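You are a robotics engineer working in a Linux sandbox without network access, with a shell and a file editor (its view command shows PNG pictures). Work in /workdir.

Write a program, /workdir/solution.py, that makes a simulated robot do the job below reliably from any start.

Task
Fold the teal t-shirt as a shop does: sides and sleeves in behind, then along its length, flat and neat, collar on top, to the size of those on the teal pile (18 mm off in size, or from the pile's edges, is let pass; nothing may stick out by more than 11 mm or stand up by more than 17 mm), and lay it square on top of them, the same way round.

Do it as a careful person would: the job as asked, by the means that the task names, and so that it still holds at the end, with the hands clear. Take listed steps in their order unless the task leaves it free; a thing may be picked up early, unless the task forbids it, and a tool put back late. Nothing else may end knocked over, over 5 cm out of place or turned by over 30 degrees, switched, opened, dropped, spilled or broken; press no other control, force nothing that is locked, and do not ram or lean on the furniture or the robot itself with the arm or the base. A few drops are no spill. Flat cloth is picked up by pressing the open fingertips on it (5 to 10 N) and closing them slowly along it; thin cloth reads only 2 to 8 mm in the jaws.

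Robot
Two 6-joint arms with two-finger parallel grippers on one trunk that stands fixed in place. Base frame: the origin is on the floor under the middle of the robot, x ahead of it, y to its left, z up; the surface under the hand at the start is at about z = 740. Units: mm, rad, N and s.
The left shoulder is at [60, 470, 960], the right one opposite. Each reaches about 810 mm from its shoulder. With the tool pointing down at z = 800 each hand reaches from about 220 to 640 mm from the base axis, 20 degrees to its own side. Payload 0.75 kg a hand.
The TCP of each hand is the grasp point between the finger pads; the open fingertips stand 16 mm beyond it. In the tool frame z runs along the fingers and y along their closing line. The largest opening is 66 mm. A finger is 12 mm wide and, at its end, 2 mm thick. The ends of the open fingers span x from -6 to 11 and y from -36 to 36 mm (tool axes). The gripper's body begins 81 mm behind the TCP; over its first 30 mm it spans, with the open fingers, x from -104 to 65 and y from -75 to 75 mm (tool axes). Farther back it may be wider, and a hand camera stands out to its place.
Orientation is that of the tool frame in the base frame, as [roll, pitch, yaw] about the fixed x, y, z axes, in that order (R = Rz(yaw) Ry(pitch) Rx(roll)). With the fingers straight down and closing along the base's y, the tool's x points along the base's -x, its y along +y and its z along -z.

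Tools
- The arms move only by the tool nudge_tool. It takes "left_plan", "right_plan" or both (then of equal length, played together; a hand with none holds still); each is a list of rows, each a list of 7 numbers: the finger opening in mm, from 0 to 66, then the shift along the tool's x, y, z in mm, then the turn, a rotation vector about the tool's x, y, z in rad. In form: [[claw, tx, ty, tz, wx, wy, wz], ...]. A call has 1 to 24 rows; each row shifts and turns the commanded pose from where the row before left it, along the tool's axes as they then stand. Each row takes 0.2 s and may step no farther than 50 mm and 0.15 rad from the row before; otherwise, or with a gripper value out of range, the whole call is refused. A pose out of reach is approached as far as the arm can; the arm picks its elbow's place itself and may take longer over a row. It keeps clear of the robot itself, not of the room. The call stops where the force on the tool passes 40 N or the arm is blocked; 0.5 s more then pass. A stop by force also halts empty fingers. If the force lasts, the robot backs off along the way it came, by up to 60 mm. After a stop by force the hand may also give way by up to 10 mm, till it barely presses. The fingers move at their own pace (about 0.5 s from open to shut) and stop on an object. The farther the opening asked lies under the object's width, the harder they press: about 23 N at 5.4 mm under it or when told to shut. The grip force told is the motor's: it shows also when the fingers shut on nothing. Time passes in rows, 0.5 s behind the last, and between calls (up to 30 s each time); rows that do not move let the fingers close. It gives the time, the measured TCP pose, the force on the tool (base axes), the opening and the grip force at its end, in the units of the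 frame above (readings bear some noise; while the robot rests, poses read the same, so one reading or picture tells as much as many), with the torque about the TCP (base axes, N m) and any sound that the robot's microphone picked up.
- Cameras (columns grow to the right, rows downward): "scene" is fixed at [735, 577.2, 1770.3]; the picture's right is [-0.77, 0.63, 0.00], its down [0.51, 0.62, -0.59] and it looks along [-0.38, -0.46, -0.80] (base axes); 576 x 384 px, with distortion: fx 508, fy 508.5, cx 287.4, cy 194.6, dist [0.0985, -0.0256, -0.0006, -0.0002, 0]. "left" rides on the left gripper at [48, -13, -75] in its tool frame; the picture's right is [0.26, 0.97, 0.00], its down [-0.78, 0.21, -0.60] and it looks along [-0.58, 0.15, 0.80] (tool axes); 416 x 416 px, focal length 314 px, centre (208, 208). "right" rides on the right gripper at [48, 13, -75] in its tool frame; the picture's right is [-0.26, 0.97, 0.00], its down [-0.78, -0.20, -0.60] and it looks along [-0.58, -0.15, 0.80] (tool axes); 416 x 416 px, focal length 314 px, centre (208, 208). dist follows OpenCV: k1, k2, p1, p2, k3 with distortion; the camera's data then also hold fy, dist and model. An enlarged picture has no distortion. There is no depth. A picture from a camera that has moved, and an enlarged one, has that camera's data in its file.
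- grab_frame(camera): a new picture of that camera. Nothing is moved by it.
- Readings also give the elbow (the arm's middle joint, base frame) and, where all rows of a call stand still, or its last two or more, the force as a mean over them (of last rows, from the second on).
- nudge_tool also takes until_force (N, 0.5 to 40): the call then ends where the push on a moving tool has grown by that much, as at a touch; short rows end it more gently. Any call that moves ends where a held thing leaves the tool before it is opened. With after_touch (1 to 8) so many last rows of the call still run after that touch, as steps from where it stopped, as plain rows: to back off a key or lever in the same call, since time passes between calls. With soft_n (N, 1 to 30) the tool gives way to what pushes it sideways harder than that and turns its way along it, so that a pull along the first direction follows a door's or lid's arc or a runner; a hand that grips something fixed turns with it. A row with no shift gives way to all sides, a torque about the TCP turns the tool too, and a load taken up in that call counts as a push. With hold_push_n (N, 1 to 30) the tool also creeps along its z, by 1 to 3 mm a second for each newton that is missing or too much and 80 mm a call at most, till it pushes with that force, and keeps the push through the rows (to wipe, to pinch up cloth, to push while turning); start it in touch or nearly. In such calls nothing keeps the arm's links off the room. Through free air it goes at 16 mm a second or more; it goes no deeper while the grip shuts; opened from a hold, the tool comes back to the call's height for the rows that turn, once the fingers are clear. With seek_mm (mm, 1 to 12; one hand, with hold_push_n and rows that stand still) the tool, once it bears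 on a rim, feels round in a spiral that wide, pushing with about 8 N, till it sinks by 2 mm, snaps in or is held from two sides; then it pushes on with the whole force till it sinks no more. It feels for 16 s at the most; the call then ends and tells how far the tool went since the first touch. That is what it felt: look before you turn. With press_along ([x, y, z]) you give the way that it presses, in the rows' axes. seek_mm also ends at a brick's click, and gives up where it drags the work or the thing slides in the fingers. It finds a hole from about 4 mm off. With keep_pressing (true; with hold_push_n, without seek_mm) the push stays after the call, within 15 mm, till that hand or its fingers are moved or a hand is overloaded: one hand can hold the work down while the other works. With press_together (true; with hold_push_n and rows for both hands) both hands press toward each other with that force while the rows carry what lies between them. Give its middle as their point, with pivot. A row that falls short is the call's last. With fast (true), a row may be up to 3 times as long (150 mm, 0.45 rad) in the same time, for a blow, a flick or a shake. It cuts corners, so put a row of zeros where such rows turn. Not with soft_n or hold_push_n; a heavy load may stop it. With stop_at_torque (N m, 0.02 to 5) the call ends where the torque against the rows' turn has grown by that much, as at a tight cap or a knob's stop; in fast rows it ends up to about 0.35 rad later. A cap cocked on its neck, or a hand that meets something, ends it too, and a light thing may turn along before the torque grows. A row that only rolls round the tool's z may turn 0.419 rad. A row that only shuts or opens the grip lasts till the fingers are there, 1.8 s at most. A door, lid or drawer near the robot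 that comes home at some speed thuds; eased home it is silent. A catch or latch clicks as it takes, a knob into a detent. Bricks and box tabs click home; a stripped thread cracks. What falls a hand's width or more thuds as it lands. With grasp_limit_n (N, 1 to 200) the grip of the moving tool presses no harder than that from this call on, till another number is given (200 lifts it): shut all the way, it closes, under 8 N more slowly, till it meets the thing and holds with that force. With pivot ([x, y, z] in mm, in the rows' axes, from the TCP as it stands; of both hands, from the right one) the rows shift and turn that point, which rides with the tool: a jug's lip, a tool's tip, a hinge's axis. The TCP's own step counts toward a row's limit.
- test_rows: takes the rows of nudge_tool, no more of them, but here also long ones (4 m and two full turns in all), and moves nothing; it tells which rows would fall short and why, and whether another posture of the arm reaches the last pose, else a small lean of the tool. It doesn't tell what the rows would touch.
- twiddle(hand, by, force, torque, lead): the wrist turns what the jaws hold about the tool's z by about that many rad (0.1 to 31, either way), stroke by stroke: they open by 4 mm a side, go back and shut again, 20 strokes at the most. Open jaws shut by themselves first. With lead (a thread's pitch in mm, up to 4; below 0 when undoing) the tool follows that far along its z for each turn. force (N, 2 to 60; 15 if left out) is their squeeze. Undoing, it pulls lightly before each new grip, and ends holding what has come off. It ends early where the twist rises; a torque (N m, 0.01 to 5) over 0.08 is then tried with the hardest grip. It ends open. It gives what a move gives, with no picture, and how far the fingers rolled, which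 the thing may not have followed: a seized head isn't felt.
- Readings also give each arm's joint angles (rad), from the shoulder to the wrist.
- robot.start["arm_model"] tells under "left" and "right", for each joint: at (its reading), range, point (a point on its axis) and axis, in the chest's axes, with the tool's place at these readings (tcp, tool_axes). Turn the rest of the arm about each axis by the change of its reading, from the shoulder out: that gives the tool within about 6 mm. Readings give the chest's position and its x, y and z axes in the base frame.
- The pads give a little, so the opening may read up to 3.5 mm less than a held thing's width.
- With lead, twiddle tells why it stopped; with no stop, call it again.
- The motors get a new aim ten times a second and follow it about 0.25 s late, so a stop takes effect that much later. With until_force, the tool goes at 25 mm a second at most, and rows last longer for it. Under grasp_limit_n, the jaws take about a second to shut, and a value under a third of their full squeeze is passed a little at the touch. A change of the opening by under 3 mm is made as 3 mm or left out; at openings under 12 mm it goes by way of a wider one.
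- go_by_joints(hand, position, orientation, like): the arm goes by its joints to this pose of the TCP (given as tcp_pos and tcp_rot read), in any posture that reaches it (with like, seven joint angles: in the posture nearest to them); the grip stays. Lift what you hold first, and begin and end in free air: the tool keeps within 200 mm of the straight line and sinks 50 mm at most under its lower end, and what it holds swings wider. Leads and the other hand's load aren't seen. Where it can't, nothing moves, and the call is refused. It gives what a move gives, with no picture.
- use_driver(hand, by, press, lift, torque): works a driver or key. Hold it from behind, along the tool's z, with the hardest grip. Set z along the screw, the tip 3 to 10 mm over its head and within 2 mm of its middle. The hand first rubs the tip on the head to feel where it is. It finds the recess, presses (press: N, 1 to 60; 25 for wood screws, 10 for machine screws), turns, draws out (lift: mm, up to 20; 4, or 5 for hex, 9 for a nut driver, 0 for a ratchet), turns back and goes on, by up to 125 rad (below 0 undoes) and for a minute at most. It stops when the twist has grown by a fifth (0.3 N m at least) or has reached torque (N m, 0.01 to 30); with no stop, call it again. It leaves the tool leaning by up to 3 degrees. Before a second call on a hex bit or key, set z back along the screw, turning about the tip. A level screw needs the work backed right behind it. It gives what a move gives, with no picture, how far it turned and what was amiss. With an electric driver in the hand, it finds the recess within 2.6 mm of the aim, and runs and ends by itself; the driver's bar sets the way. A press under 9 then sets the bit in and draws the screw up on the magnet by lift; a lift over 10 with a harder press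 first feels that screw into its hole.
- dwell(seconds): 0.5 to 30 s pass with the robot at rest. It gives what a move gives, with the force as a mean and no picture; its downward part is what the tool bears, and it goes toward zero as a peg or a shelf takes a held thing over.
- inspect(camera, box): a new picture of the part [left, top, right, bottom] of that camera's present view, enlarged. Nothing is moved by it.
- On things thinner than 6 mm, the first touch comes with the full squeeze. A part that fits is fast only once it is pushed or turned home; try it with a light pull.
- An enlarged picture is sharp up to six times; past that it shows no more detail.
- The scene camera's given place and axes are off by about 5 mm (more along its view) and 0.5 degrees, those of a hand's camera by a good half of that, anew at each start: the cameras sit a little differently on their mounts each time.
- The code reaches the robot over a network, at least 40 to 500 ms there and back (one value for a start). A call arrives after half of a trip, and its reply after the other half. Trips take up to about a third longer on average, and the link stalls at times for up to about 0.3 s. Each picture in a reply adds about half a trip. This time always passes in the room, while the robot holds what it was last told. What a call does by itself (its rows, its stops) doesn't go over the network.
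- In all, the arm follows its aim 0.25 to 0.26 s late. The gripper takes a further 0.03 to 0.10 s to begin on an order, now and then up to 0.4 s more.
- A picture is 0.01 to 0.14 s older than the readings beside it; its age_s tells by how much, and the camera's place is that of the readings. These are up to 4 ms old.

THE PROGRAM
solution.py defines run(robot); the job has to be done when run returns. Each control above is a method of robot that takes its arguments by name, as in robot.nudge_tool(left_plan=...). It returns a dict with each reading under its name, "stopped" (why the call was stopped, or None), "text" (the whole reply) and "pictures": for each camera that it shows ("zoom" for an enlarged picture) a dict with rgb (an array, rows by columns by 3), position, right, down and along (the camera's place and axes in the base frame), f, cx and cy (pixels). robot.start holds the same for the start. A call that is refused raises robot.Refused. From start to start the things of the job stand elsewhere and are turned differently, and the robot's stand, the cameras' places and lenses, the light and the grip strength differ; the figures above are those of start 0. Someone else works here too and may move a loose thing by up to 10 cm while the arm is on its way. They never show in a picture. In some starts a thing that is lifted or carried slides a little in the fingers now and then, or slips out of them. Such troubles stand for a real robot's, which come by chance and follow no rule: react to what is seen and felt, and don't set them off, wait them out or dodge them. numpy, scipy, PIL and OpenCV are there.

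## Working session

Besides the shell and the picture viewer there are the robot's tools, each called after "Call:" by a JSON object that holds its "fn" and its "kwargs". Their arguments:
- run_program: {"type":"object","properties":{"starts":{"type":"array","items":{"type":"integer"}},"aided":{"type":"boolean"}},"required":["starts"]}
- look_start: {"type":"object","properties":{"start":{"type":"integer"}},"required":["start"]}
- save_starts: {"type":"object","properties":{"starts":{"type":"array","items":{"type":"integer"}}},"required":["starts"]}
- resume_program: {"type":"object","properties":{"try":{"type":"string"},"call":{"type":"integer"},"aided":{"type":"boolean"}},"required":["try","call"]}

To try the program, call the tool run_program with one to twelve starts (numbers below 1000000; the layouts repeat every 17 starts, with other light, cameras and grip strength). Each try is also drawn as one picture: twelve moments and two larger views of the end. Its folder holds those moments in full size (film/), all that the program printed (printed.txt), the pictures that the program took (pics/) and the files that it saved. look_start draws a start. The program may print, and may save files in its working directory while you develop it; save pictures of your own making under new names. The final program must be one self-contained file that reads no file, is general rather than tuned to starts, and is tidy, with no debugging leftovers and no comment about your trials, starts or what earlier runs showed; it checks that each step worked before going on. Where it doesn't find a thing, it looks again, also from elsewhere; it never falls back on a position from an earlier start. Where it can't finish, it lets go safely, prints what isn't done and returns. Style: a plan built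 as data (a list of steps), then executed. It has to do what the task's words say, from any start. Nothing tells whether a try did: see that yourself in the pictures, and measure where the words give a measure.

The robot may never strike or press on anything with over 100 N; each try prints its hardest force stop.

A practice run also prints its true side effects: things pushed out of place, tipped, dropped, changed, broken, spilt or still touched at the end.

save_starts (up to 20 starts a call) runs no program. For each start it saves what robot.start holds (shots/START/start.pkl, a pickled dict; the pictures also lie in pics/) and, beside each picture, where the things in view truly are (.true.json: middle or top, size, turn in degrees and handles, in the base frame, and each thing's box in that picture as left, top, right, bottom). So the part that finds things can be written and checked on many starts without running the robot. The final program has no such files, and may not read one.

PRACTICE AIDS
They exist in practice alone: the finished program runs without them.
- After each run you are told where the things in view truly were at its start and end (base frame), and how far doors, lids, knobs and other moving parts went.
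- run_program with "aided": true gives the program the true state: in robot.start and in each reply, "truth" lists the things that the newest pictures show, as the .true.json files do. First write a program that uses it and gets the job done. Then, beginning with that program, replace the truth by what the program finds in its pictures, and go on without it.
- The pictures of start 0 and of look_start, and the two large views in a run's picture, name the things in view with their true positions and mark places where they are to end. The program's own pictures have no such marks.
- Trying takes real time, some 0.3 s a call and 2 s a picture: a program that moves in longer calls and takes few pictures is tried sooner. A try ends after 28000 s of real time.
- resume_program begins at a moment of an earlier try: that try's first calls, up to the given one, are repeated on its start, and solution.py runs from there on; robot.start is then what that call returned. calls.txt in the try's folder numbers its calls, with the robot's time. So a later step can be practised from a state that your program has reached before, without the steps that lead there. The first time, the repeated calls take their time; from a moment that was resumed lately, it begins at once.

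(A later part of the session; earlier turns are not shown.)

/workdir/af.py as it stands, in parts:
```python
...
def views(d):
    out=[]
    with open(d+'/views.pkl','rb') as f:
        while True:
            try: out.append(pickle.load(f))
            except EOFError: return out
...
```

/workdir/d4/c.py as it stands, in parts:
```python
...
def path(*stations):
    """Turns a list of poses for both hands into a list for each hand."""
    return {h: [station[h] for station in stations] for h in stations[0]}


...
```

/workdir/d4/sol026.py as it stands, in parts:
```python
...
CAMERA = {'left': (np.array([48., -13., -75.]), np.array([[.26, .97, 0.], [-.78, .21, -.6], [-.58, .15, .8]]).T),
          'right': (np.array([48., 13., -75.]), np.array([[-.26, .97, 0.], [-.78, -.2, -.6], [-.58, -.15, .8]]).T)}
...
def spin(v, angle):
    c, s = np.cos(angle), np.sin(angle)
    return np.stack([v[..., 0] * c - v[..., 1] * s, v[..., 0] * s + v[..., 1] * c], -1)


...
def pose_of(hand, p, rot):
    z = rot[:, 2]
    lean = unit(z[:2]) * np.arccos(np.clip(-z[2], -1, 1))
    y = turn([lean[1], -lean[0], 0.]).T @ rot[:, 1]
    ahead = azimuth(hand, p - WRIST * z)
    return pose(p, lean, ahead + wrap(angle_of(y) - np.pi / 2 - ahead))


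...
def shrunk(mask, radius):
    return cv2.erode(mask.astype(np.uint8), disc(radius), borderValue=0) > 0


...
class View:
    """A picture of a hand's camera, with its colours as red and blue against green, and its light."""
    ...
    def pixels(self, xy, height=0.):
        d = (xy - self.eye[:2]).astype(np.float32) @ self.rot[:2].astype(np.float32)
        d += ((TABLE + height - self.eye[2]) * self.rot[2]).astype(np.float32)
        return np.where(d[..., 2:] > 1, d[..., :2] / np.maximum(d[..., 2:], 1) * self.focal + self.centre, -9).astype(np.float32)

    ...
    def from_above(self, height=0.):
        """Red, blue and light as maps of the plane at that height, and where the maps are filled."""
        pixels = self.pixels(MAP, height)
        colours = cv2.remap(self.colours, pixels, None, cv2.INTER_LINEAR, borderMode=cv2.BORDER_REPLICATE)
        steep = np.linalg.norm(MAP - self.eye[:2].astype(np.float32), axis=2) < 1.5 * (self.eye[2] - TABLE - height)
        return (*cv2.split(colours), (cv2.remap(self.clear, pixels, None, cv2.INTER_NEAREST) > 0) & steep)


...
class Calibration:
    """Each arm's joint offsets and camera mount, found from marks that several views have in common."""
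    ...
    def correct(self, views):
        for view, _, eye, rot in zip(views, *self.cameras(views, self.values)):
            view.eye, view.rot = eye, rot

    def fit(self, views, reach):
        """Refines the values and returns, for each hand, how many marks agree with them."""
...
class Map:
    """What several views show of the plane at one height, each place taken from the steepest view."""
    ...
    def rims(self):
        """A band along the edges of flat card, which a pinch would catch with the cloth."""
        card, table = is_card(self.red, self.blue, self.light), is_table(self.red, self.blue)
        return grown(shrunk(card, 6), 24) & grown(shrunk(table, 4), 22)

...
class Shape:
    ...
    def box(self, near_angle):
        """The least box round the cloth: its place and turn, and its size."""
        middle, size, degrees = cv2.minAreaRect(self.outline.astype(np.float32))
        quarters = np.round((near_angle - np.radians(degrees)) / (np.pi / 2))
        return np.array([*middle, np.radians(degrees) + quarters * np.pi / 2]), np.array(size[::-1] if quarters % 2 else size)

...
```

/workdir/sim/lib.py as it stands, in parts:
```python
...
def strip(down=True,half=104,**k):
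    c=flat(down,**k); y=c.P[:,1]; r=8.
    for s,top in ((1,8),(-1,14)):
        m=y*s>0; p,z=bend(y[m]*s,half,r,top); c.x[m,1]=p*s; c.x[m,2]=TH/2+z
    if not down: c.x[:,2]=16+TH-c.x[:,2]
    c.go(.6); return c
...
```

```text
truly, parts that move: blue card box right side turns from 90 (shut) to 0 (open) degrees: 0 at the start, 0 to 0.2 on the way, 0.1 at the end; blue card box right front ear turns from 90 (shut) to 0 (open) degrees: -0 at the start, -0 to -0 on the way, -0 at the end; blue card box right back ear turns from 90 (shut) to 0 (open) degrees: 0 at the start, 0 to 0.1 on the way, 0.1 at the end; blue card box front wall turns from 90 (shut) to 0 (open) degrees: -0 at the start, -0 to -0 on the way, -0 at the end; blue card box wall top turns from 90 (shut) to 0 (open) degrees: -0 at the start, -0 to -0 on the way, 0 at the end; blue card box inner wall turns from 90 (shut) to 0 (open) degrees: 0 at the start, 0 to 0 on the way, -0 at the end; blue card box back wall turns from 90 (shut) to 0 (open) degrees: -0 at the start, -0 to -0 on the way, 0 at the end; blue card box right lid wing turns from 90 (shut) to 0 (open) degrees: 0 at the start, 0 to 0 on the way, 0 at the end
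0 s: find the pile and the shirt
23 s: take the shirt by a corner
40 s: take the opposite corner
65 s: take both sleeves
88 s: lay the shirt out by its sleeves
105 s: lay it flat by its hem
142 s: tuck in the first side and sleeve
176 s: tuck in the second side and sleeve
207 s: slide the pile within reach
263 s: fold the shirt along its length onto the pile
297 s: pat the folded shirt flat
309 s: check the folded shirt
  it measures 208 by 244 mm
314 s: slide the pile back
358 s: check the folded shirt again
  it measures 210 by 246 mm
360 s: free the hands
367 s: put down what is left in them
367 s: leave the pile in its place
367 s: move the hands clear

start 99: the program ran to its end; ended at 398 s after 174 calls; force stops 0; side effects: none; picture: runs/026_start99/film.png
truly, at the start (base frame, mm): teal t-shirt middle [473.0, 42.0, 766.0], its own corners (two of the hem, then the upper outer ends) [[428.0, 3.0, 746.0], [438.0, 55.0, 742.0], [493.0, 13.0, 741.0], [425.0, 180.0, 747.0]], the middle of its top edge [499.0, 91.0, 742.0], 20% lying open; blue card box right front ear middle [282.0, 311.0, 741.0], turned to -0.0 degrees (shut 90.0, open 0.0); blue card box right side middle [383.0, 311.0, 741.0], turned to 0.0 degrees (shut 90.0, open 0.0); blue card box right back ear middle [482.0, 311.0, 741.0], turned to 0.0 degrees (shut 90.0, open 0.0); blue card box front wall middle [284.0, 430.0, 741.0], turned to -0.0 degrees (shut 90.0, open 0.0); blue card box wall top middle [258.0, 430.0, 741.0], turned to -0.0 degrees (shut 90.0, open 0.0); blue card box inner wall middle [233.0, 430.0, 741.0], turned to 0.0 degrees (shut 90.0, open 0.0); blue card box middle [383.0, 430.0, 741.0], turned -90.0 degrees
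truly, at the end (base frame, mm): teal t-shirt middle [507.0, -526.0, 794.0], its own corners (two of the hem, then the upper outer ends) [[632.0, -452.0, 775.0], [558.0, -624.0, 784.0], [536.0, -546.0, 789.0], [554.0, -526.0, 792.0]], the middle of its top edge [625.0, -568.0, 783.0], 28% lying open; blue card box right side middle [383.0, 311.0, 742.0], turned to 0.1 degrees (shut 90.0, open 0.0); blue card box right front ear middle [282.0, 311.0, 742.0], turned to -0.0 degrees (shut 90.0, open 0.0); blue card box middle [383.0, 430.0, 741.0], turned -90.0 degrees; blue card box right back ear middle [482.0, 311.0, 742.0], turned to 0.1 degrees (shut 90.0, open 0.0); blue card box front wall middle [284.0, 430.0, 741.0], turned to -0.0 degrees (shut 90.0, open 0.0); blue card box wall top middle [258.0, 430.0, 741.0], turned to 0.0 degrees (shut 90.0, open 0.0); blue card box back wall middle [483.0, 430.0, 741.0], turned to 0.0 degrees (shut 90.0, open 0.0); blue card box inner wall middle [233.0, 430.0, 741.0], turned to 0.0 degrees (shut 90.0, open 0.0); blue card box right lid wing middle [579.0, 321.0, 741.0], turned to 0.0 degrees (shut 90.0, open 0.0); blue card box left side middle [383.0, 549.0, 741.0], turned to 0.0 degrees (shut 90.0, open 0.0); blue card box left front ear middle [282.0, 549.0, 741.0], turned to -0.0 degrees (shut 90.0, open 0.0); folded teal t-shirt middle [504.0, -545.0, 771.0], turned -113.0 degrees; blue card box lid middle [577.0, 430.0, 741.0], turned to -0.0 degrees (shut 90.0, open 0.0); blue card box left back ear middle [482.0, 549.0, 742.0], turned to 0.0 degrees (shut 90.0, open 0.0); folded teal t-shirt middle [508.0, -548.0, 750.0], turned -113.0 degrees
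truly, parts that move: blue card box right front ear turns from 90 (shut) to 0 (open) degrees: -0 at the start, -0 to -0 on the way, -0 at the end; blue card box right side turns from 90 (shut) to 0 (open) degrees: 0 at the start, 0 to 0.1 on the way, 0.1 at the end; blue card box right back ear turns from 90 (shut) to 0 (open) degrees: 0 at the start, 0 to 0.1 on the way, 0.1 at the end; blue card box front wall turns from 90 (shut) to 0 (open) degrees: -0 at the start, -0 to -0 on the way, -0 at the end; blue card box wall top turns from 90 (shut) to 0 (open) degrees: -0 at the start, -0 to -0 on the way, 0 at the end; blue card box inner wall turns from 90 (shut) to 0 (open) degrees: 0 at the start, 0 to 0 on the way, 0 at the end; blue card box back wall turns from 90 (shut) to 0 (open) degrees: -0 at the start, -0 to 0.1 on the way, 0 at the end; blue card box right lid wing turns from 90 (shut) to 0 (open) degrees: 0 at the start, 0 to 0 on the way, 0 at the end
0 s: find the pile and the shirt
25 s: take the shirt by a corner
42 s: take the opposite corner
70 s: take both sleeves
90 s: lay the shirt out by its sleeves
112 s: lay it flat by its hem
149 s: tuck in the first side and sleeve
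184 s: tuck in the second side and sleeve
212 s: slide the pile within reach
271 s: fold the shirt along its length onto the pile
324 s: pat the folded shirt flat
336 s: check the folded shirt
  it measures 220 by 246 mm
341 s: slide the pile back
387 s: check the folded shirt again
  it measures 222 by 248 mm
389 s: free the hands
397 s: put down what is left in them
397 s: leave the pile in its place
397 s: move the hands clear

start 100: the program ran to its end; ended at 549 s after 229 calls; force stops 2, the hardest at 63 N; side effects: set box was pushed out of place; picture: runs/026_start100/film.png
truly, at the start (base frame, mm): teal t-shirt middle [490.0, -160.0, 766.0], its own corners (two of the hem, then the upper outer ends) [[438.0, -190.0, 746.0], [458.0, -140.0, 742.0], [504.0, -192.0, 741.0], [470.0, -16.0, 747.0]], the middle of its top edge [525.0, -117.0, 742.0], 21% lying open; blue card box right front ear middle [332.0, 161.0, 741.0], turned to -0.0 degrees (shut 90.0, open 0.0); blue card box right side middle [433.0, 161.0, 741.0], turned to 0.0 degrees (shut 90.0, open 0.0); blue card box right back ear middle [532.0, 161.0, 741.0], turned to 0.0 degrees (shut 90.0, open 0.0); blue card box front wall middle [334.0, 280.0, 741.0], turned to -0.0 degrees (shut 90.0, open 0.0); blue card box wall top middle [308.0, 280.0, 741.0], turned to -0.0 degrees (shut 90.0, open 0.0); blue card box inner wall middle [283.0, 280.0, 741.0], turned to 0.0 degrees (shut 90.0, open 0.0); blue card box middle [433.0, 280.0, 741.0], turned -90.0 degrees; blue card box back wall middle [533.0, 280.0, 741.0], turned to -0.0 degrees (shut 90.0, open 0.0); blue card box right lid wing middle [629.0, 171.0, 741.0], turned to 0.0 degrees (shut 90.0, open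 0.0); blue card box left front ear middle [332.0, 399.0, 741.0], turned to -0.0 degrees (shut 90.0, open 0.0); blue card box left side middle [433.0, 399.0, 741.0], turned to 0.0 degrees (shut 90.0, open 0.0); blue card box lid middle [627.0, 280.0, 741.0], turned to 0.0 degrees (shut 90.0, open 0.0)
truly, at the end (base frame, mm): teal t-shirt middle [432.0, -41.0, 770.0], its own corners (two of the hem, then the upper outer ends) [[287.0, 2.0, 778.0], [318.0, -42.0, 778.0], [348.0, -97.0, 747.0], [486.0, 64.0, 773.0]], the middle of its top edge [549.0, 62.0, 749.0], 27% lying open; blue card box right front ear middle [380.0, -113.0, 763.0], turned to -2.1 degrees (shut 90.0, open 0.0); blue card box inner wall middle [263.0, -68.0, 800.0], turned to -0.4 degrees (shut 90.0, open 0.0); blue card box wall top middle [278.0, -50.0, 789.0], turned to 1.8 degrees (shut 90.0, open 0.0); blue card box front wall middle [294.0, -32.0, 778.0], turned to 23.3 degrees (shut 90.0, open 0.0); blue card box middle [357.0, 41.0, 768.0], turned -41.0 degrees; blue card box left lid wing middle [403.0, 260.0, 753.0], turned to -20.6 degrees (shut 90.0, open 0.0); blue card box left back ear middle [332.0, 194.0, 769.0], turned to 1.1 degrees (shut 90.0, open 0.0); blue card box back wall middle [422.0, 117.0, 766.0], turned to -2.5 degrees (shut 90.0, open 0.0); badge tin middle [320.0, 485.0, 749.0], turned -78.0 degrees; memory stick pack middle [420.0, 485.0, 748.0], turned -6.0 degrees; blue card box lid middle [483.0, 187.0, 758.0], turned to -2.6 degrees (shut 90.0, open 0.0); blue card box right lid wing middle [568.0, 118.0, 756.0], turned to 0.0 degrees (shut 90.0, open 0.0); blue card box lid flap middle [541.0, 255.0, 749.0], turned to 0.3 degrees (shut 90.0, open 0.0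); blue card box left side middle [267.0, 119.0, 770.0], turned to 1.1 degrees (shut 90.0, open 0.0); cased cassette middle [550.0, 471.0, 775.0], turned 0.0 degrees
truly, parts that move: blue card box right front ear turns from 90 (shut) to 0 (open) degrees: -0 at the start, -23.7 to 5.4 on the way, -2.1 at the end; blue card box right side turns from 90 (shut) to 0 (open) degrees: 0 at the start, -48.2 to 91.3 on the way, -11.4 at the end; blue card box right back ear turns from 90 (shut) to 0 (open) degrees: 0 at the start, -16.1 to 20.9 on the way, -2.7 at the end; blue card box front wall turns from 90 (shut) to 0 (open) degrees: -0 at the start, -0 to 44.5 on the way, 23.3 at the end; blue card box wall top turns from 90 (shut) to 0 (open) degrees: -0 at the start, -1.4 to 2.6 on the way, 1.8 at the end; blue card box inner wall turns from 90 (shut) to 0 (open) degrees: 0 at the start, -0.5 to 0.7 on the way, -0.4 at the end; blue card box back wall turns from 90 (shut) to 0 (open) degrees: -0 at the start, -56.8 to 3.1 on the way, -2.5 at the end; blue card box right lid wing turns from 90 (shut) to 0 (open) degrees: 0 at the start, -1.4 to 1.6 on the way, 0 at the end
0 s: find the pile and the shirt
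32 s: take the shirt by a corner
56 s: take the opposite corner
86 s: take both sleeves
112 s: lay the shirt out by its sleeves
132 s: lay it flat by its hem
176 s: tuck in the first side and sleeve
215 s: tuck in the second side and sleeve
247 s: slide the pile within reach
318 s: fold the shirt along its length onto the pile
Starting over after: fold the shirt along its length onto the pile (stopped in row 2 (right hand): the force on the tool passed its limit at 47 N (the readings are from after the stop); the commanded pose is now the measured one)
353 s: free the hands
359 s: put down what is left in them
372 s: leave the pile in its place
424 s: take the shirt again
451 s: take the opposite corner
Starting over after: take the opposite corner (the shirt is not in sight)
466 s: free the hands
472 s: put down what is left in them
485 s: leave the pile in its place
485 s: take the shirt again
Starting over after: take the shirt again (the shirt is not in sight)
498 s: free the hands
Starting over after: free the hands (stopped in row 22 (right hand): the arm was blocked; the commanded pose is now the measured one)
504 s: free the hands
Starting over after: free the hands (a hand fell short of its aim)
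512 s: free the hands
Starting over after: free the hands (a hand fell short of its aim)
519 s: free the hands
Starting over after: free the hands (a hand fell short of its aim)
527 s: free the hands
534 s: free the hands
542 s: free the hands
Not done: free the hands (a hand fell short of its aim)
Not done: free the hands (a hand fell short of its aim)
```

```bash
cd /workdir; ls runs/026_start100 runs/026_start100/film; ls runs/026_start100/pics | wc -l; head -c 1500 runs/026_start100/calls.txt
```

```text
runs/026_start100:
calls.txt
film
film.png
pics
printed.txt
solution.py

runs/026_start100/film:
00_0s.png
01_23s.png
02_47s.png
03_84s.png
04_110s.png
05_148s.png
06_182s.png
07_234s.png
08_298s.png
09_378s.png
10_451s.png
11_549s.png
110
1 5.3 s nudge_tool
2 5.7 s grab_frame
3 6.3 s grab_frame
4 11.7 s nudge_tool
5 12.1 s grab_frame
6 12.6 s grab_frame
7 14.5 s nudge_tool
8 15.0 s grab_frame
9 15.6 s grab_frame
10 18.3 s nudge_tool
11 18.7 s grab_frame
12 19.2 s grab_frame
13 23.4 s nudge_tool
14 23.8 s grab_frame
15 24.5 s grab_frame
16 26.7 s nudge_tool
17 27.1 s grab_frame
18 27.8 s grab_frame
19 29.6 s nudge_tool
20 29.9 s grab_frame
21 30.5 s grab_frame
22 32.4 s nudge_tool
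23 32.8 s grab_frame
24 33.5 s grab_frame
25 39.8 s nudge_tool
26 41.0 s nudge_tool
27 41.4 s grab_frame
28 47.4 s nudge_tool
29 48.5 s nudge_tool
30 56.0 s nudge_tool
31 60.8 s nudge_tool
32 66.7 s nudge_tool
33 69.2 s nudge_tool
34 70.2 s nudge_tool
35 70.6 s grab_frame
36 76.5 s nudge_tool
37 84.2 s nudge_tool
38 86.0 s nudge_tool
39 91.1 s nudge_tool
40 97.0 s nudge_tool
41 97.4 s grab_frame
42 102.3 s nudge_tool
43 110.2 s nudge_tool
44 112.3 s nudge_tool
45 115.6 s nudge_tool
46 119.7 s nudge_tool
47 122.2 s nudge_tool
48 123.8 s nudge_tool
49 129.6 s nudge_tool
50 130.0 s grab_frame
51 130.6 s grab_frame
52 132.5 s nudge_tool
53 132.9 s grab_frame
54 133.5 s grab_frame
55 139.6 s nudge_tool
56 141.2 s nudge_tool
57 148.5 s nudge_tool
58 154.5 s nudge_tool
59 155.6 s nudge_tool
60 160.7 s nudge_tool
61 162.0 s nudge_tool
62 163.7 s nudge_tool
63 165.4 s nudge_tool
64 171.3 s nudge_tool
65 172.8 s nudge_tool
66 173.2 s grab_frame
67 173.8 s grab_frame
68 175.7 s nudge_tool
69 176.1 s grab_frame
70 176.7 s grab_frame
71 181.7 s nu
```

View /workdir/runs/026_start100/film.png

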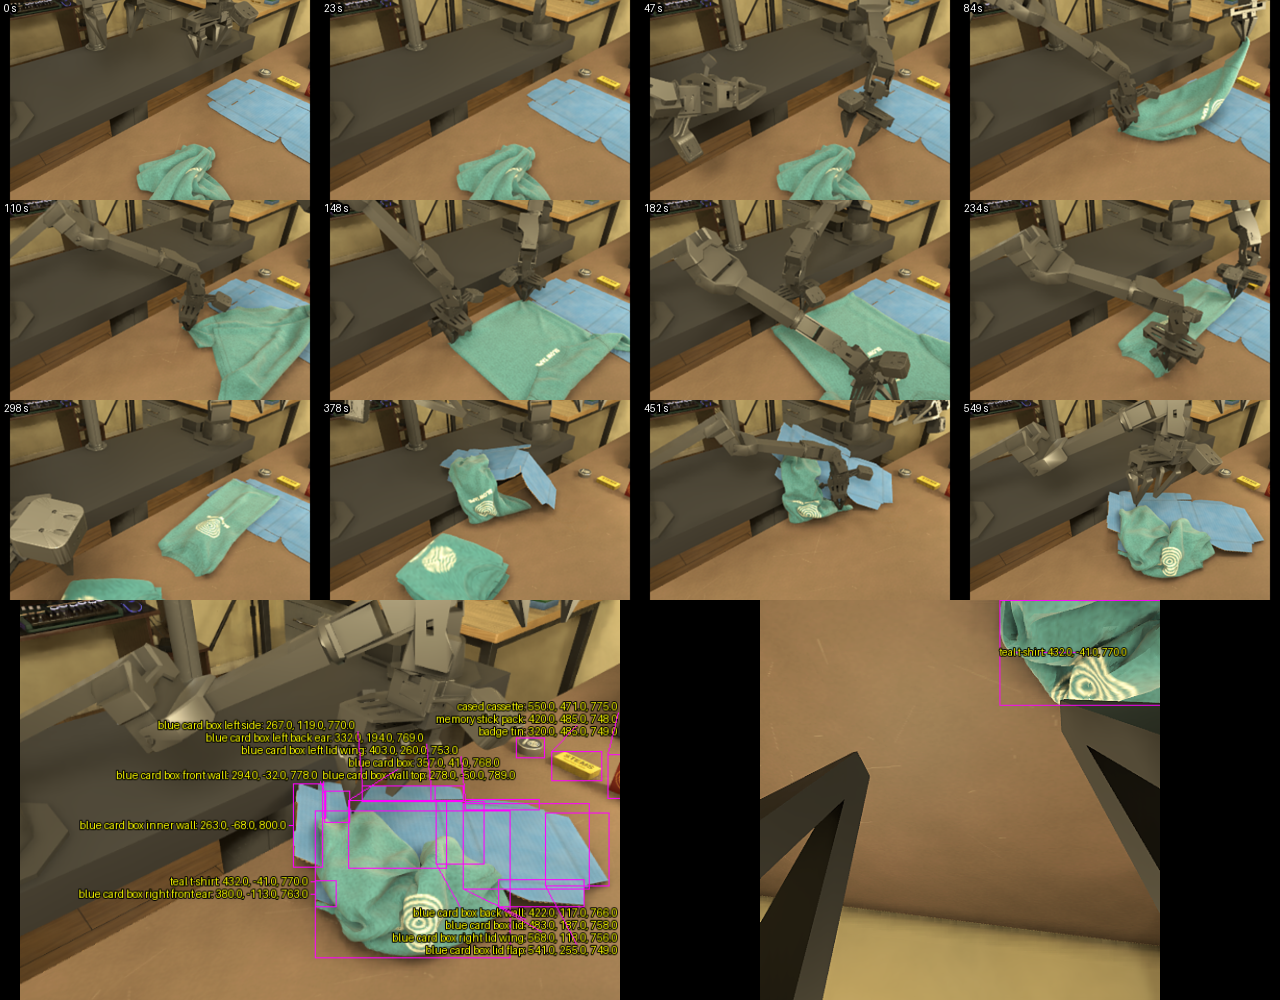

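View /workdir/runs/026_start91/film.png

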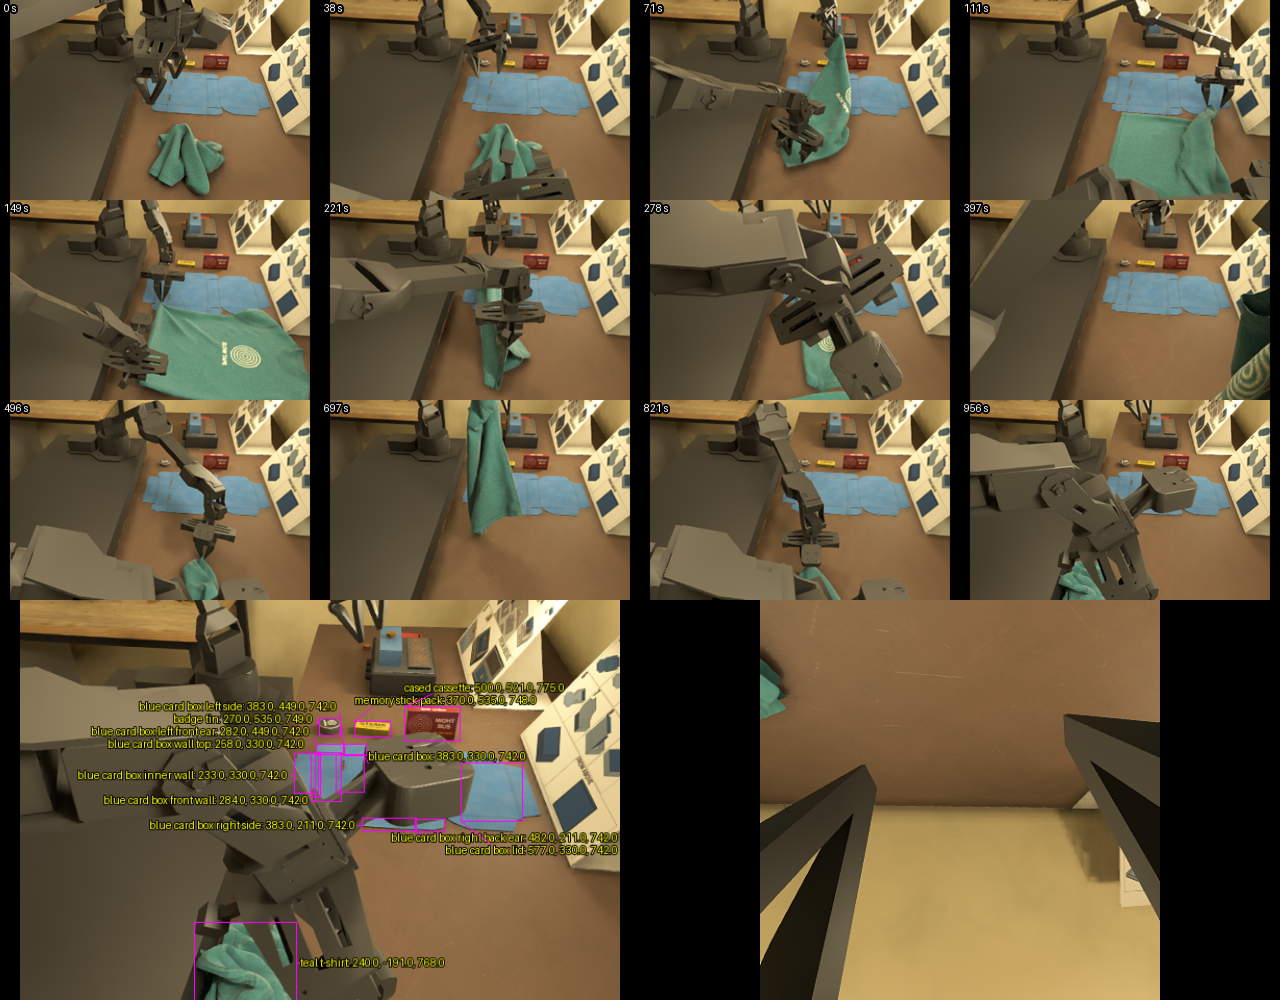

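View /workdir/runs/026_start87/film.png

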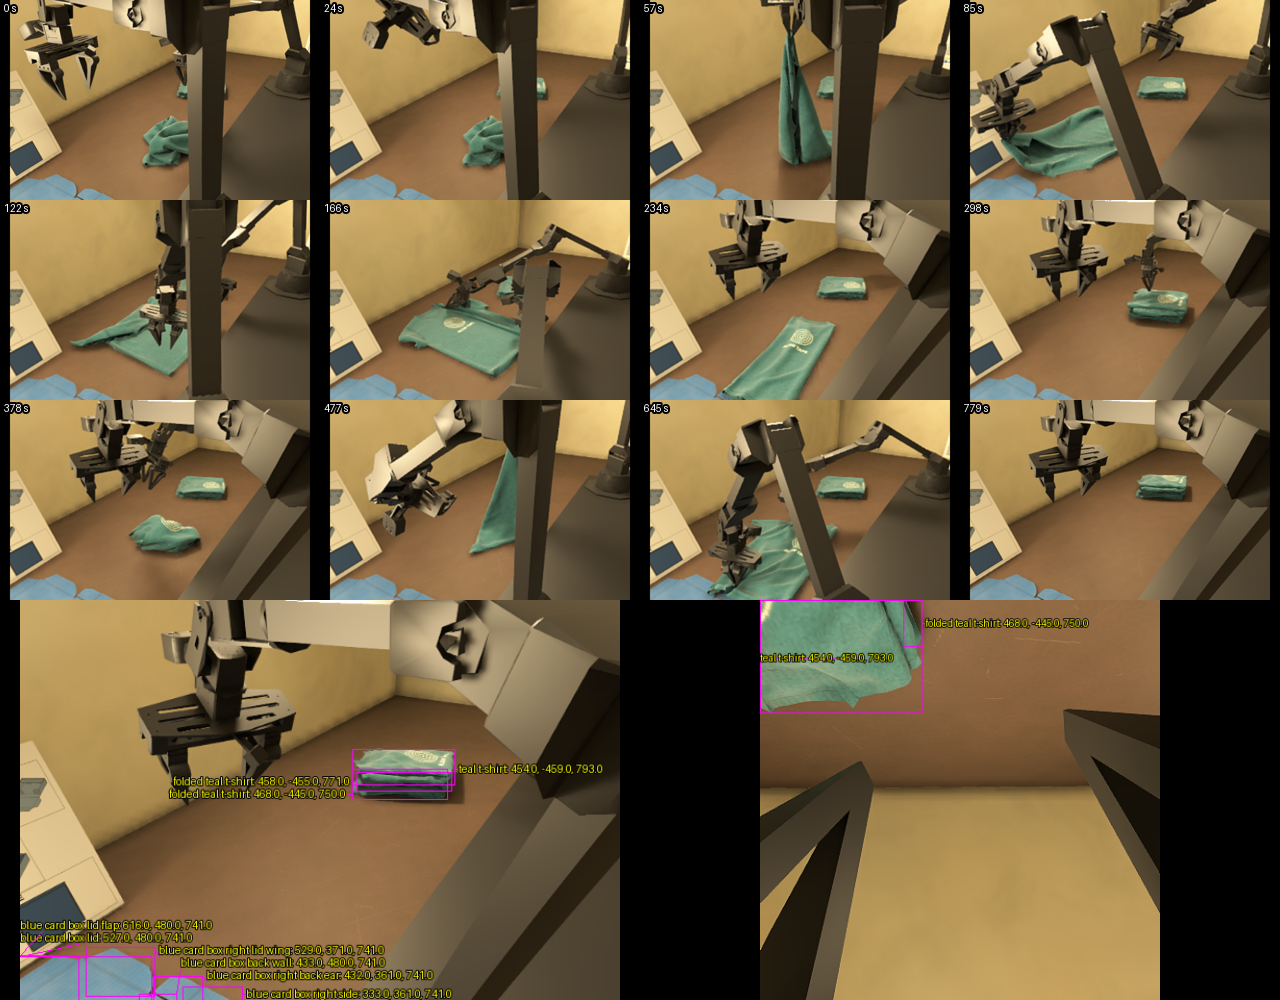

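```bash
cd /workdir; ls runs/026_start100/pics | head -120 | tr '\n' ' '; cat runs/026_start100/pics/$(ls runs/026_start100/pics | grep json | sed -n 5p); sed -n 100,200p runs/026_start100/calls.txt | tr '\n' ';'; cat g.py
```

```text
000_left.json 000_left.png 000_right.json 000_right.png 000_scene.json 000_scene.png 003_left.json 003_left.png 004_right.json 004_right.png 007_left.json 007_left.png 008_right.json 008_right.png 010_left.json 010_left.png 011_right.json 011_right.png 014_left.json 014_left.png 015_right.json 015_right.png 018_left.json 018_left.png 019_right.json 019_right.png 021_left.json 021_left.png 022_right.json 022_right.png 025_left.json 025_left.png 026_right.json 026_right.png 028_left.json 028_left.png 029_right.json 029_right.png 033_left.json 033_left.png 044_right.json 044_right.png 054_right.json 054_right.png 067_left.json 067_left.png 068_right.json 068_right.png 070_left.json 070_left.png 071_right.json 071_right.png 087_left.json 087_left.png 088_right.json 088_right.png 090_left.json 090_left.png 091_right.json 091_right.png 105_left.json 105_left.png 106_right.json 106_right.png 108_left.json 108_left.png 109_right.json 109_right.png 123_left.json 123_left.png 124_right.json 124_right.png 127_left.json 127_left.png 128_right.json 128_right.png 131_right.json 131_right.png 144_right.json 144_right.png 156_right.json 156_right.png 177_right.json 177_right.png 188_right.json 188_right.png 198_right.json 198_right.png 200_left.json 200_left.png 201_right.json 201_right.png 203_left.json 203_left.png 204_right.json 204_right.png 207_right.json 207_right.png 215_left.json 215_left.png 223_left.json 223_left.png 224_right.json 224_right.png 226_left.json 226_left.png 227_right.json 227_right.png 230_right.json 230_right.png {"position": [301.4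, -248.2, 1248.9], "right": [-0.6575, -0.7079, -0.2579], "down": [-0.7003, 0.7005, -0.1377], "along": [0.278, 0.0901, -0.9563], "f": 314.5, "cx": 208.0, "cy": 208.0, "age_s": 0.024}100 247.8 s grab_frame;101 248.4 s grab_frame;102 253.5 s nudge_tool;103 257.7 s nudge_tool;104 258.1 s grab_frame;105 264.6 s nudge_tool;106 268.3 s nudge_tool;107 269.4 s nudge_tool;108 272.3 s nudge_tool;109 274.8 s nudge_tool;110 277.3 s nudge_tool;111 278.5 s nudge_tool;112 280.5 s nudge_tool;113 286.2 s nudge_tool;114 290.1 s nudge_tool;115 290.5 s grab_frame;116 297.8 s nudge_tool;117 302.3 s nudge_tool;118 303.4 s nudge_tool;119 305.3 s nudge_tool;120 307.0 s nudge_tool;121 308.1 s nudge_tool;122 310.1 s nudge_tool;123 315.8 s nudge_tool;124 318.1 s nudge_tool;125 318.4 s grab_frame;126 324.6 s nudge_tool;127 326.4 s nudge_tool;128 330.2 s nudge_tool;129 332.0 s nudge_tool;130 339.6 s nudge_tool;131 341.7 s nudge_tool;132 347.0 s nudge_tool;133 348.1 s nudge_tool;134 351.5 s nudge_tool;135 352.7 s nudge_tool;136 358.7 s nudge_tool;137 364.5 s nudge_tool;138 367.7 s nudge_tool;139 369.6 s nudge_tool;140 371.5 s nudge_tool;141 372.6 s nudge_tool;142 378.4 s nudge_tool;143 378.7 s grab_frame;144 383.7 s nudge_tool;145 384.9 s nudge_tool;146 387.6 s nudge_tool;147 389.8 s nudge_tool;148 391.8 s nudge_tool;149 394.0 s nudge_tool;150 395.2 s nudge_tool;151 397.1 s nudge_tool;152 401.1 s nudge_tool;153 401.5 s grab_frame;154 408.2 s nudge_tool;155 410.1 s nudge_tool;156 411.2 s nudge_tool;157 413.1 s nudge_tool;158 415.6 s nudge_tool;159 416.8 s nudge_tool;160 418.7 s nudge_tool;161 424.3 s nudge_tool;162 424.6 s grab_frame;163 429.7 s nudge_tool;164 430.1 s grab_frame;165 430.6 s grab_frame;166 432.6 s nudge_tool;167 433.0 s grab_frame;168 433.6 s grab_frame;169 436.8 s nudge_tool;170 437.9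 s nudge_tool;171 438.2 s grab_frame;172 443.4 s nudge_tool;173 451.1 s nudge_tool;174 456.0 s nudge_tool;175 462.0 s nudge_tool;176 464.7 s nudge_tool;177 465.9 s nudge_tool;178 466.3 s grab_frame;179 471.7 s nudge_tool;180 477.7 s nudge_tool;181 481.0 s nudge_tool;182 483.3 s nudge_tool;183 485.1 s nudge_tool;184 490.0 s nudge_tool;185 490.4 s grab_frame;186 491.0 s grab_frame;187 493.1 s nudge_tool;188 493.5 s grab_frame;189 494.1 s grab_frame;190 496.9 s nudge_tool;191 497.9 s nudge_tool;192 498.3 s grab_frame;193 504.4 s nudge_tool;194 505.5 s nudge_tool;195 507.0 s nudge_tool;196 508.1 s nudge_tool;197 509.2 s nudge_tool;198 510.4 s nudge_tool;199 511.5 s nudge_tool;200 513.4 s nudge_tool;import sys,cv2,numpy as np,os
run=sys.argv[1]; starts=sys.argv[2].split(','); names=sys.argv[3].split(','); H=int(sys.argv[4]) if len(sys.argv)>4 else 300
rows=[]
for s in starts:
    row=[]
    for n in names:
        im=cv2.imread(f'/workdir/runs/{run}_start{s}/{n}.png')
        if im is None: continue
        if im.shape[:2]==(420,760): im=im[70:390,90:500]
        im=cv2.resize(im,(im.shape[1]*H//im.shape[0],H),interpolation=cv2.INTER_AREA); cv2.putText(im,f'{s} {n}',(3,12),0,0.45,(0,255,255)); row.append(im)
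    if row: rows.append(np.hstack(row))
cols=int(sys.argv[5]) if len(sys.argv)>5 else 1
W=max(r.shape[1] for r in rows); rows=[np.pad(r,((0,0),(0,W-r.shape[1]),(0,0))) for r in rows]
while len(rows)%cols: rows.append(rows[0]*0)
cv2.imwrite('/tmp/a.png',np.vstack([np.hstack(rows[k:k+cols]) for k in range(0,len(rows),cols)]))
```

```bash
cd /workdir; cat > rp.py <<'EOF'
"""rebuilds calibrated views of a tidy run"""
import sys,os,glob,json,pickle,numpy as np,cv2
sys.path.insert(0,'/workdir'); import solution as P
np.set_printoptions(suppress=True,precision=2,linewidth=220)
def load(run,start):
    d=f'/workdir/runs/{run}_start{start}'; views=[]
    times=[float(l.split()[1]) for l in open(d+'/calls.txt') if 'grab_frame' in l]
    for f,t in zip([f for f in sorted(glob.glob(d+'/pics/*.json')) if not os.path.basename(f).startswith('000') and 'true' not in f],times):
        j=json.load(open(f)); h='left' if 'left' in f else 'right'; j['rgb']=cv2.imread(f[:-4]+'png')[...,::-1].copy()
        C=np.column_stack([j[k] for k in ('right','down','along')]); u,_,v=np.linalg.svd(P.CAMERA[h][1]); R=C@(u@v).T; u,_,v=np.linalg.svd(R); R=u@v
        view=P.View(h,j,P.pose_of(h,np.array(j['position'])-R@P.CAMERA[h][0],R)); view.rgb=j['rgb']; view.t=t; views.append(view)
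    c=P.Calibration()
    if os.path.exists(d+'/cal.npy'): c.values=np.load(d+'/cal.npy')
    else:
        for reach in (70,16): c.fit(views[:16],reach)
        np.save(d+'/cal.npy',c.values)
    c.correct(views); return views
def cell_of(xy): return (np.asarray(xy,float)-P.CORNER)/P.CELL
def draw(views,height=0.,pts=(),polys=(),box=None,zoom=1,text='',mask=None):
    out=np.zeros(P.MAP_SHAPE+(3,),'u1'); W=np.zeros(P.MAP_SHAPE)
    for v in views:
        seen=v.from_above(height)[3]; w=seen/(np.linalg.norm(P.MAP-v.eye[:2],axis=2)+0.35*(v.eye[2]-P.TABLE))
        im=cv2.remap(v.rgb,v.pixels(P.MAP,height),None,cv2.INTER_LINEAR); b=w>W; out[b]=im[b]; W[b]=w[b]
    if mask is not None: out[mask&~P.shrunk(mask,2)]=(255,0,0)
    out=cv2.resize(out,None,fx=zoom,fy=zoom,interpolation=cv2.INTER_CUBIC)
    c=lambda p:tuple(int(round((t+.5)*zoom-.5)) for t in cell_of(p[:2])[::-1])
    for x in range(200,900,100):
        for y in range(-800,600,100): cv2.circle(out,c((x,y)),1 if y and x!=400 else 2,(255,255,0),-1)
    for k,p in enumerate(pts): cv2.circle(out,c(p),3,[(255,0,0),(255,0,255),(0,0,255),(255,255,255)][k%4],1)
    for k,Q in enumerate(polys): cv2.polylines(out,[np.array([c(p) for p in Q],'i4')],True,[(255,0,0),(255,0,255),(0,0,255)][k%3],1)
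    if box is not None:
        (i0,j0),(i1,j1)=(np.clip(cell_of(b),0,None).astype(int)*zoom for b in (box[:2],box[2:])); out=out[i0:i1,j0:j1]
    out=np.ascontiguousarray(out[::-1,::-1,::-1]); cv2.putText(out,text,(3,12),0,0.45,(0,255,255)); return out
def outline_at(p): return [p[:2]+P.spin(np.array(k)*[122,107.5],p[2]) for k in ((1,1),(1,-1),(-1,-1),(-1,1))]
def steps(run,start):
    return [(float(l.split()[0]),l.split(': ',1)[1].strip()) for l in open(f'/workdir/runs/{run}_start{start}/printed.txt') if l[0].isdigit()]
def sheet(ims,cols,H=None,name='/tmp/a.png'):
    if H: ims=[cv2.resize(i,(i.shape[1]*H//i.shape[0],H),interpolation=cv2.INTER_AREA) for i in ims]
    h=max(i.shape[0] for i in ims); w=max(i.shape[1] for i in ims); ims=[np.pad(i,((0,h-i.shape[0]),(0,w-i.shape[1]),(0,0))) for i in ims]
    while len(ims)%cols: ims.append(ims[0]*0)
    cv2.imwrite(name,np.vstack([np.hstack(ims[k:k+cols]) for k in range(0,len(ims),cols)]))
def before(views,t,n): return [v for v in views if v.t<=t+0.6][-n:]
EOF
cat > r1.py <<'EOF'
from rp import *
from multiprocessing import Pool
def one(s):
    V=load('026',s); S=steps('026',s); ims=[]; rims=P.Map(V[:16]).rims()
    for k,(t,n) in enumerate(S):
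        if n.startswith('tuck in the second'): ims.append(draw(before(V,t,4),3,box=np.array([200,-220,620,440]),zoom=2,text=f'{s} f0 {t}',mask=rims))
        if n.startswith('slide the pile within'): ims.append(draw(before(V,t,4),6,box=np.array([200,-220,620,440]),zoom=2,text=f'{s} f1 {t}',mask=rims))
        if n=='check the folded shirt':
            v=before(V,S[k+1][0],1); c=v[0].eye[:2]; ims.append(draw(v,55,box=np.array([c[0]-210,c[1]-330,c[0]+210,c[1]+330]),zoom=2,text=f'{s} g {t}'))
    while len(ims)%3: ims.append(ims[0]*0)
    return ims
if __name__=='__main__':
    with Pool(2) as p: sheet(sum(p.map(one,[100,91,87]),[]),3,330)
EOF
time python3 r1.py
```

```text
real	0m14.973s
user	0m21.373s
sys	0m1.297s
```

View /tmp/a.png

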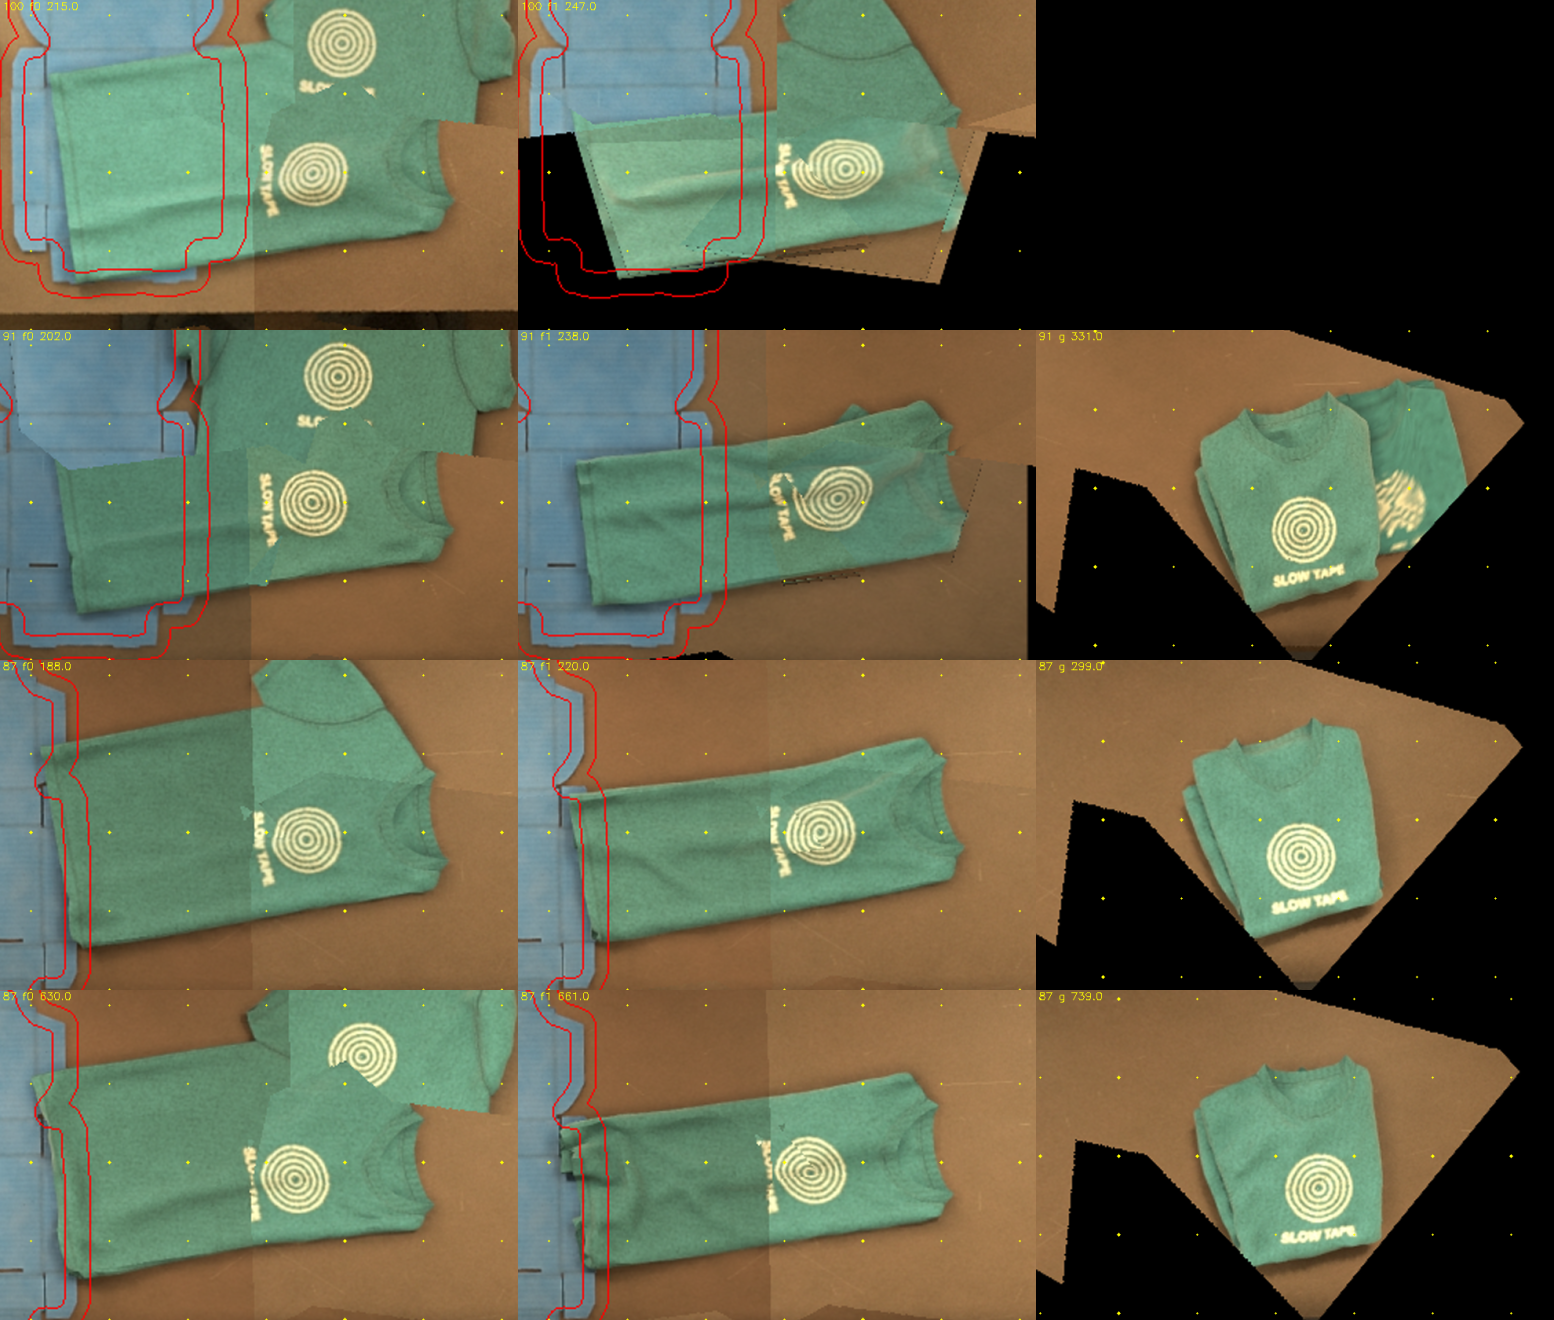

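```bash
cd /workdir; sed -i 's/v.t<=t+0.6/v.t<=t+1.4/' rp.py; cat > r2.py <<'EOF'
from rp import *
V=load('026',91); ims=[]
for v in V:
    if 238<v.t<392 and v.hand=='right':
        c=v.eye[:2]; ims.append(draw([v],36,box=np.array([200,-900,700,0]),zoom=1,text=f'{v.t} {c.round()}'))
ims.insert(0,draw(V[:16],36,box=np.array([200,-900,700,0]),text='survey'))
sheet(ims,3)
EOF
python3 r2.py; awk '$2>236 && $2<395' runs/026_start91/calls.txt | tr '\n' ';'; ls runs/026_start91/film; awk '$2>268 && $2<340' runs/026_start99/calls.txt | tr '\n' ';'
```

```text
97 236.1 s grab_frame;98 237.9 s nudge_tool;99 238.3 s grab_frame;100 238.8 s grab_frame;101 243.5 s nudge_tool;102 247.4 s nudge_tool;103 247.8 s grab_frame;104 254.2 s nudge_tool;105 259.3 s nudge_tool;106 260.6 s nudge_tool;107 263.1 s nudge_tool;108 265.1 s nudge_tool;109 267.2 s nudge_tool;110 269.1 s nudge_tool;111 270.2 s nudge_tool;112 272.0 s nudge_tool;113 277.7 s nudge_tool;114 280.0 s nudge_tool;115 280.3 s grab_frame;116 286.1 s nudge_tool;117 287.7 s nudge_tool;118 295.6 s nudge_tool;119 297.1 s nudge_tool;120 302.7 s nudge_tool;121 303.8 s nudge_tool;122 307.1 s nudge_tool;123 308.1 s nudge_tool;124 309.2 s nudge_tool;125 310.8 s nudge_tool;126 312.5 s nudge_tool;127 317.5 s nudge_tool;128 320.3 s nudge_tool;129 326.0 s nudge_tool;130 329.6 s nudge_tool;131 330.9 s nudge_tool;132 335.9 s nudge_tool;133 336.3 s grab_frame;134 342.4 s nudge_tool;135 343.5 s nudge_tool;136 344.5 s nudge_tool;137 349.6 s nudge_tool;138 350.0 s grab_frame;139 355.1 s nudge_tool;140 356.1 s nudge_tool;141 358.6 s nudge_tool;142 360.6 s nudge_tool;143 362.4 s nudge_tool;144 364.5 s nudge_tool;145 365.5 s nudge_tool;146 367.4 s nudge_tool;147 372.0 s nudge_tool;148 372.4 s grab_frame;149 378.7 s nudge_tool;150 381.0 s nudge_tool;151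 388.6 s nudge_tool;152 391.2 s nudge_tool;00_0s.png
01_38s.png
02_71s.png
03_111s.png
04_149s.png
05_221s.png
06_278s.png
07_397s.png
08_496s.png
09_697s.png
10_821s.png
11_956s.png
122 268.9 s nudge_tool;123 271.1 s nudge_tool;124 271.2 s grab_frame;125 276.7 s nudge_tool;126 278.1 s nudge_tool;127 285.6 s nudge_tool;128 287.0 s nudge_tool;129 295.0 s nudge_tool;130 296.4 s nudge_tool;131 303.5 s nudge_tool;132 304.8 s nudge_tool;133 310.0 s nudge_tool;134 311.0 s nudge_tool;135 314.1 s nudge_tool;136 315.2 s nudge_tool;137 316.0 s nudge_tool;138 317.4 s nudge_tool;139 318.8 s nudge_tool;140 323.5 s nudge_tool;141 326.1 s nudge_tool;142 332.1 s nudge_tool;143 335.5 s nudge_tool;144 336.5 s nudge_tool;
```

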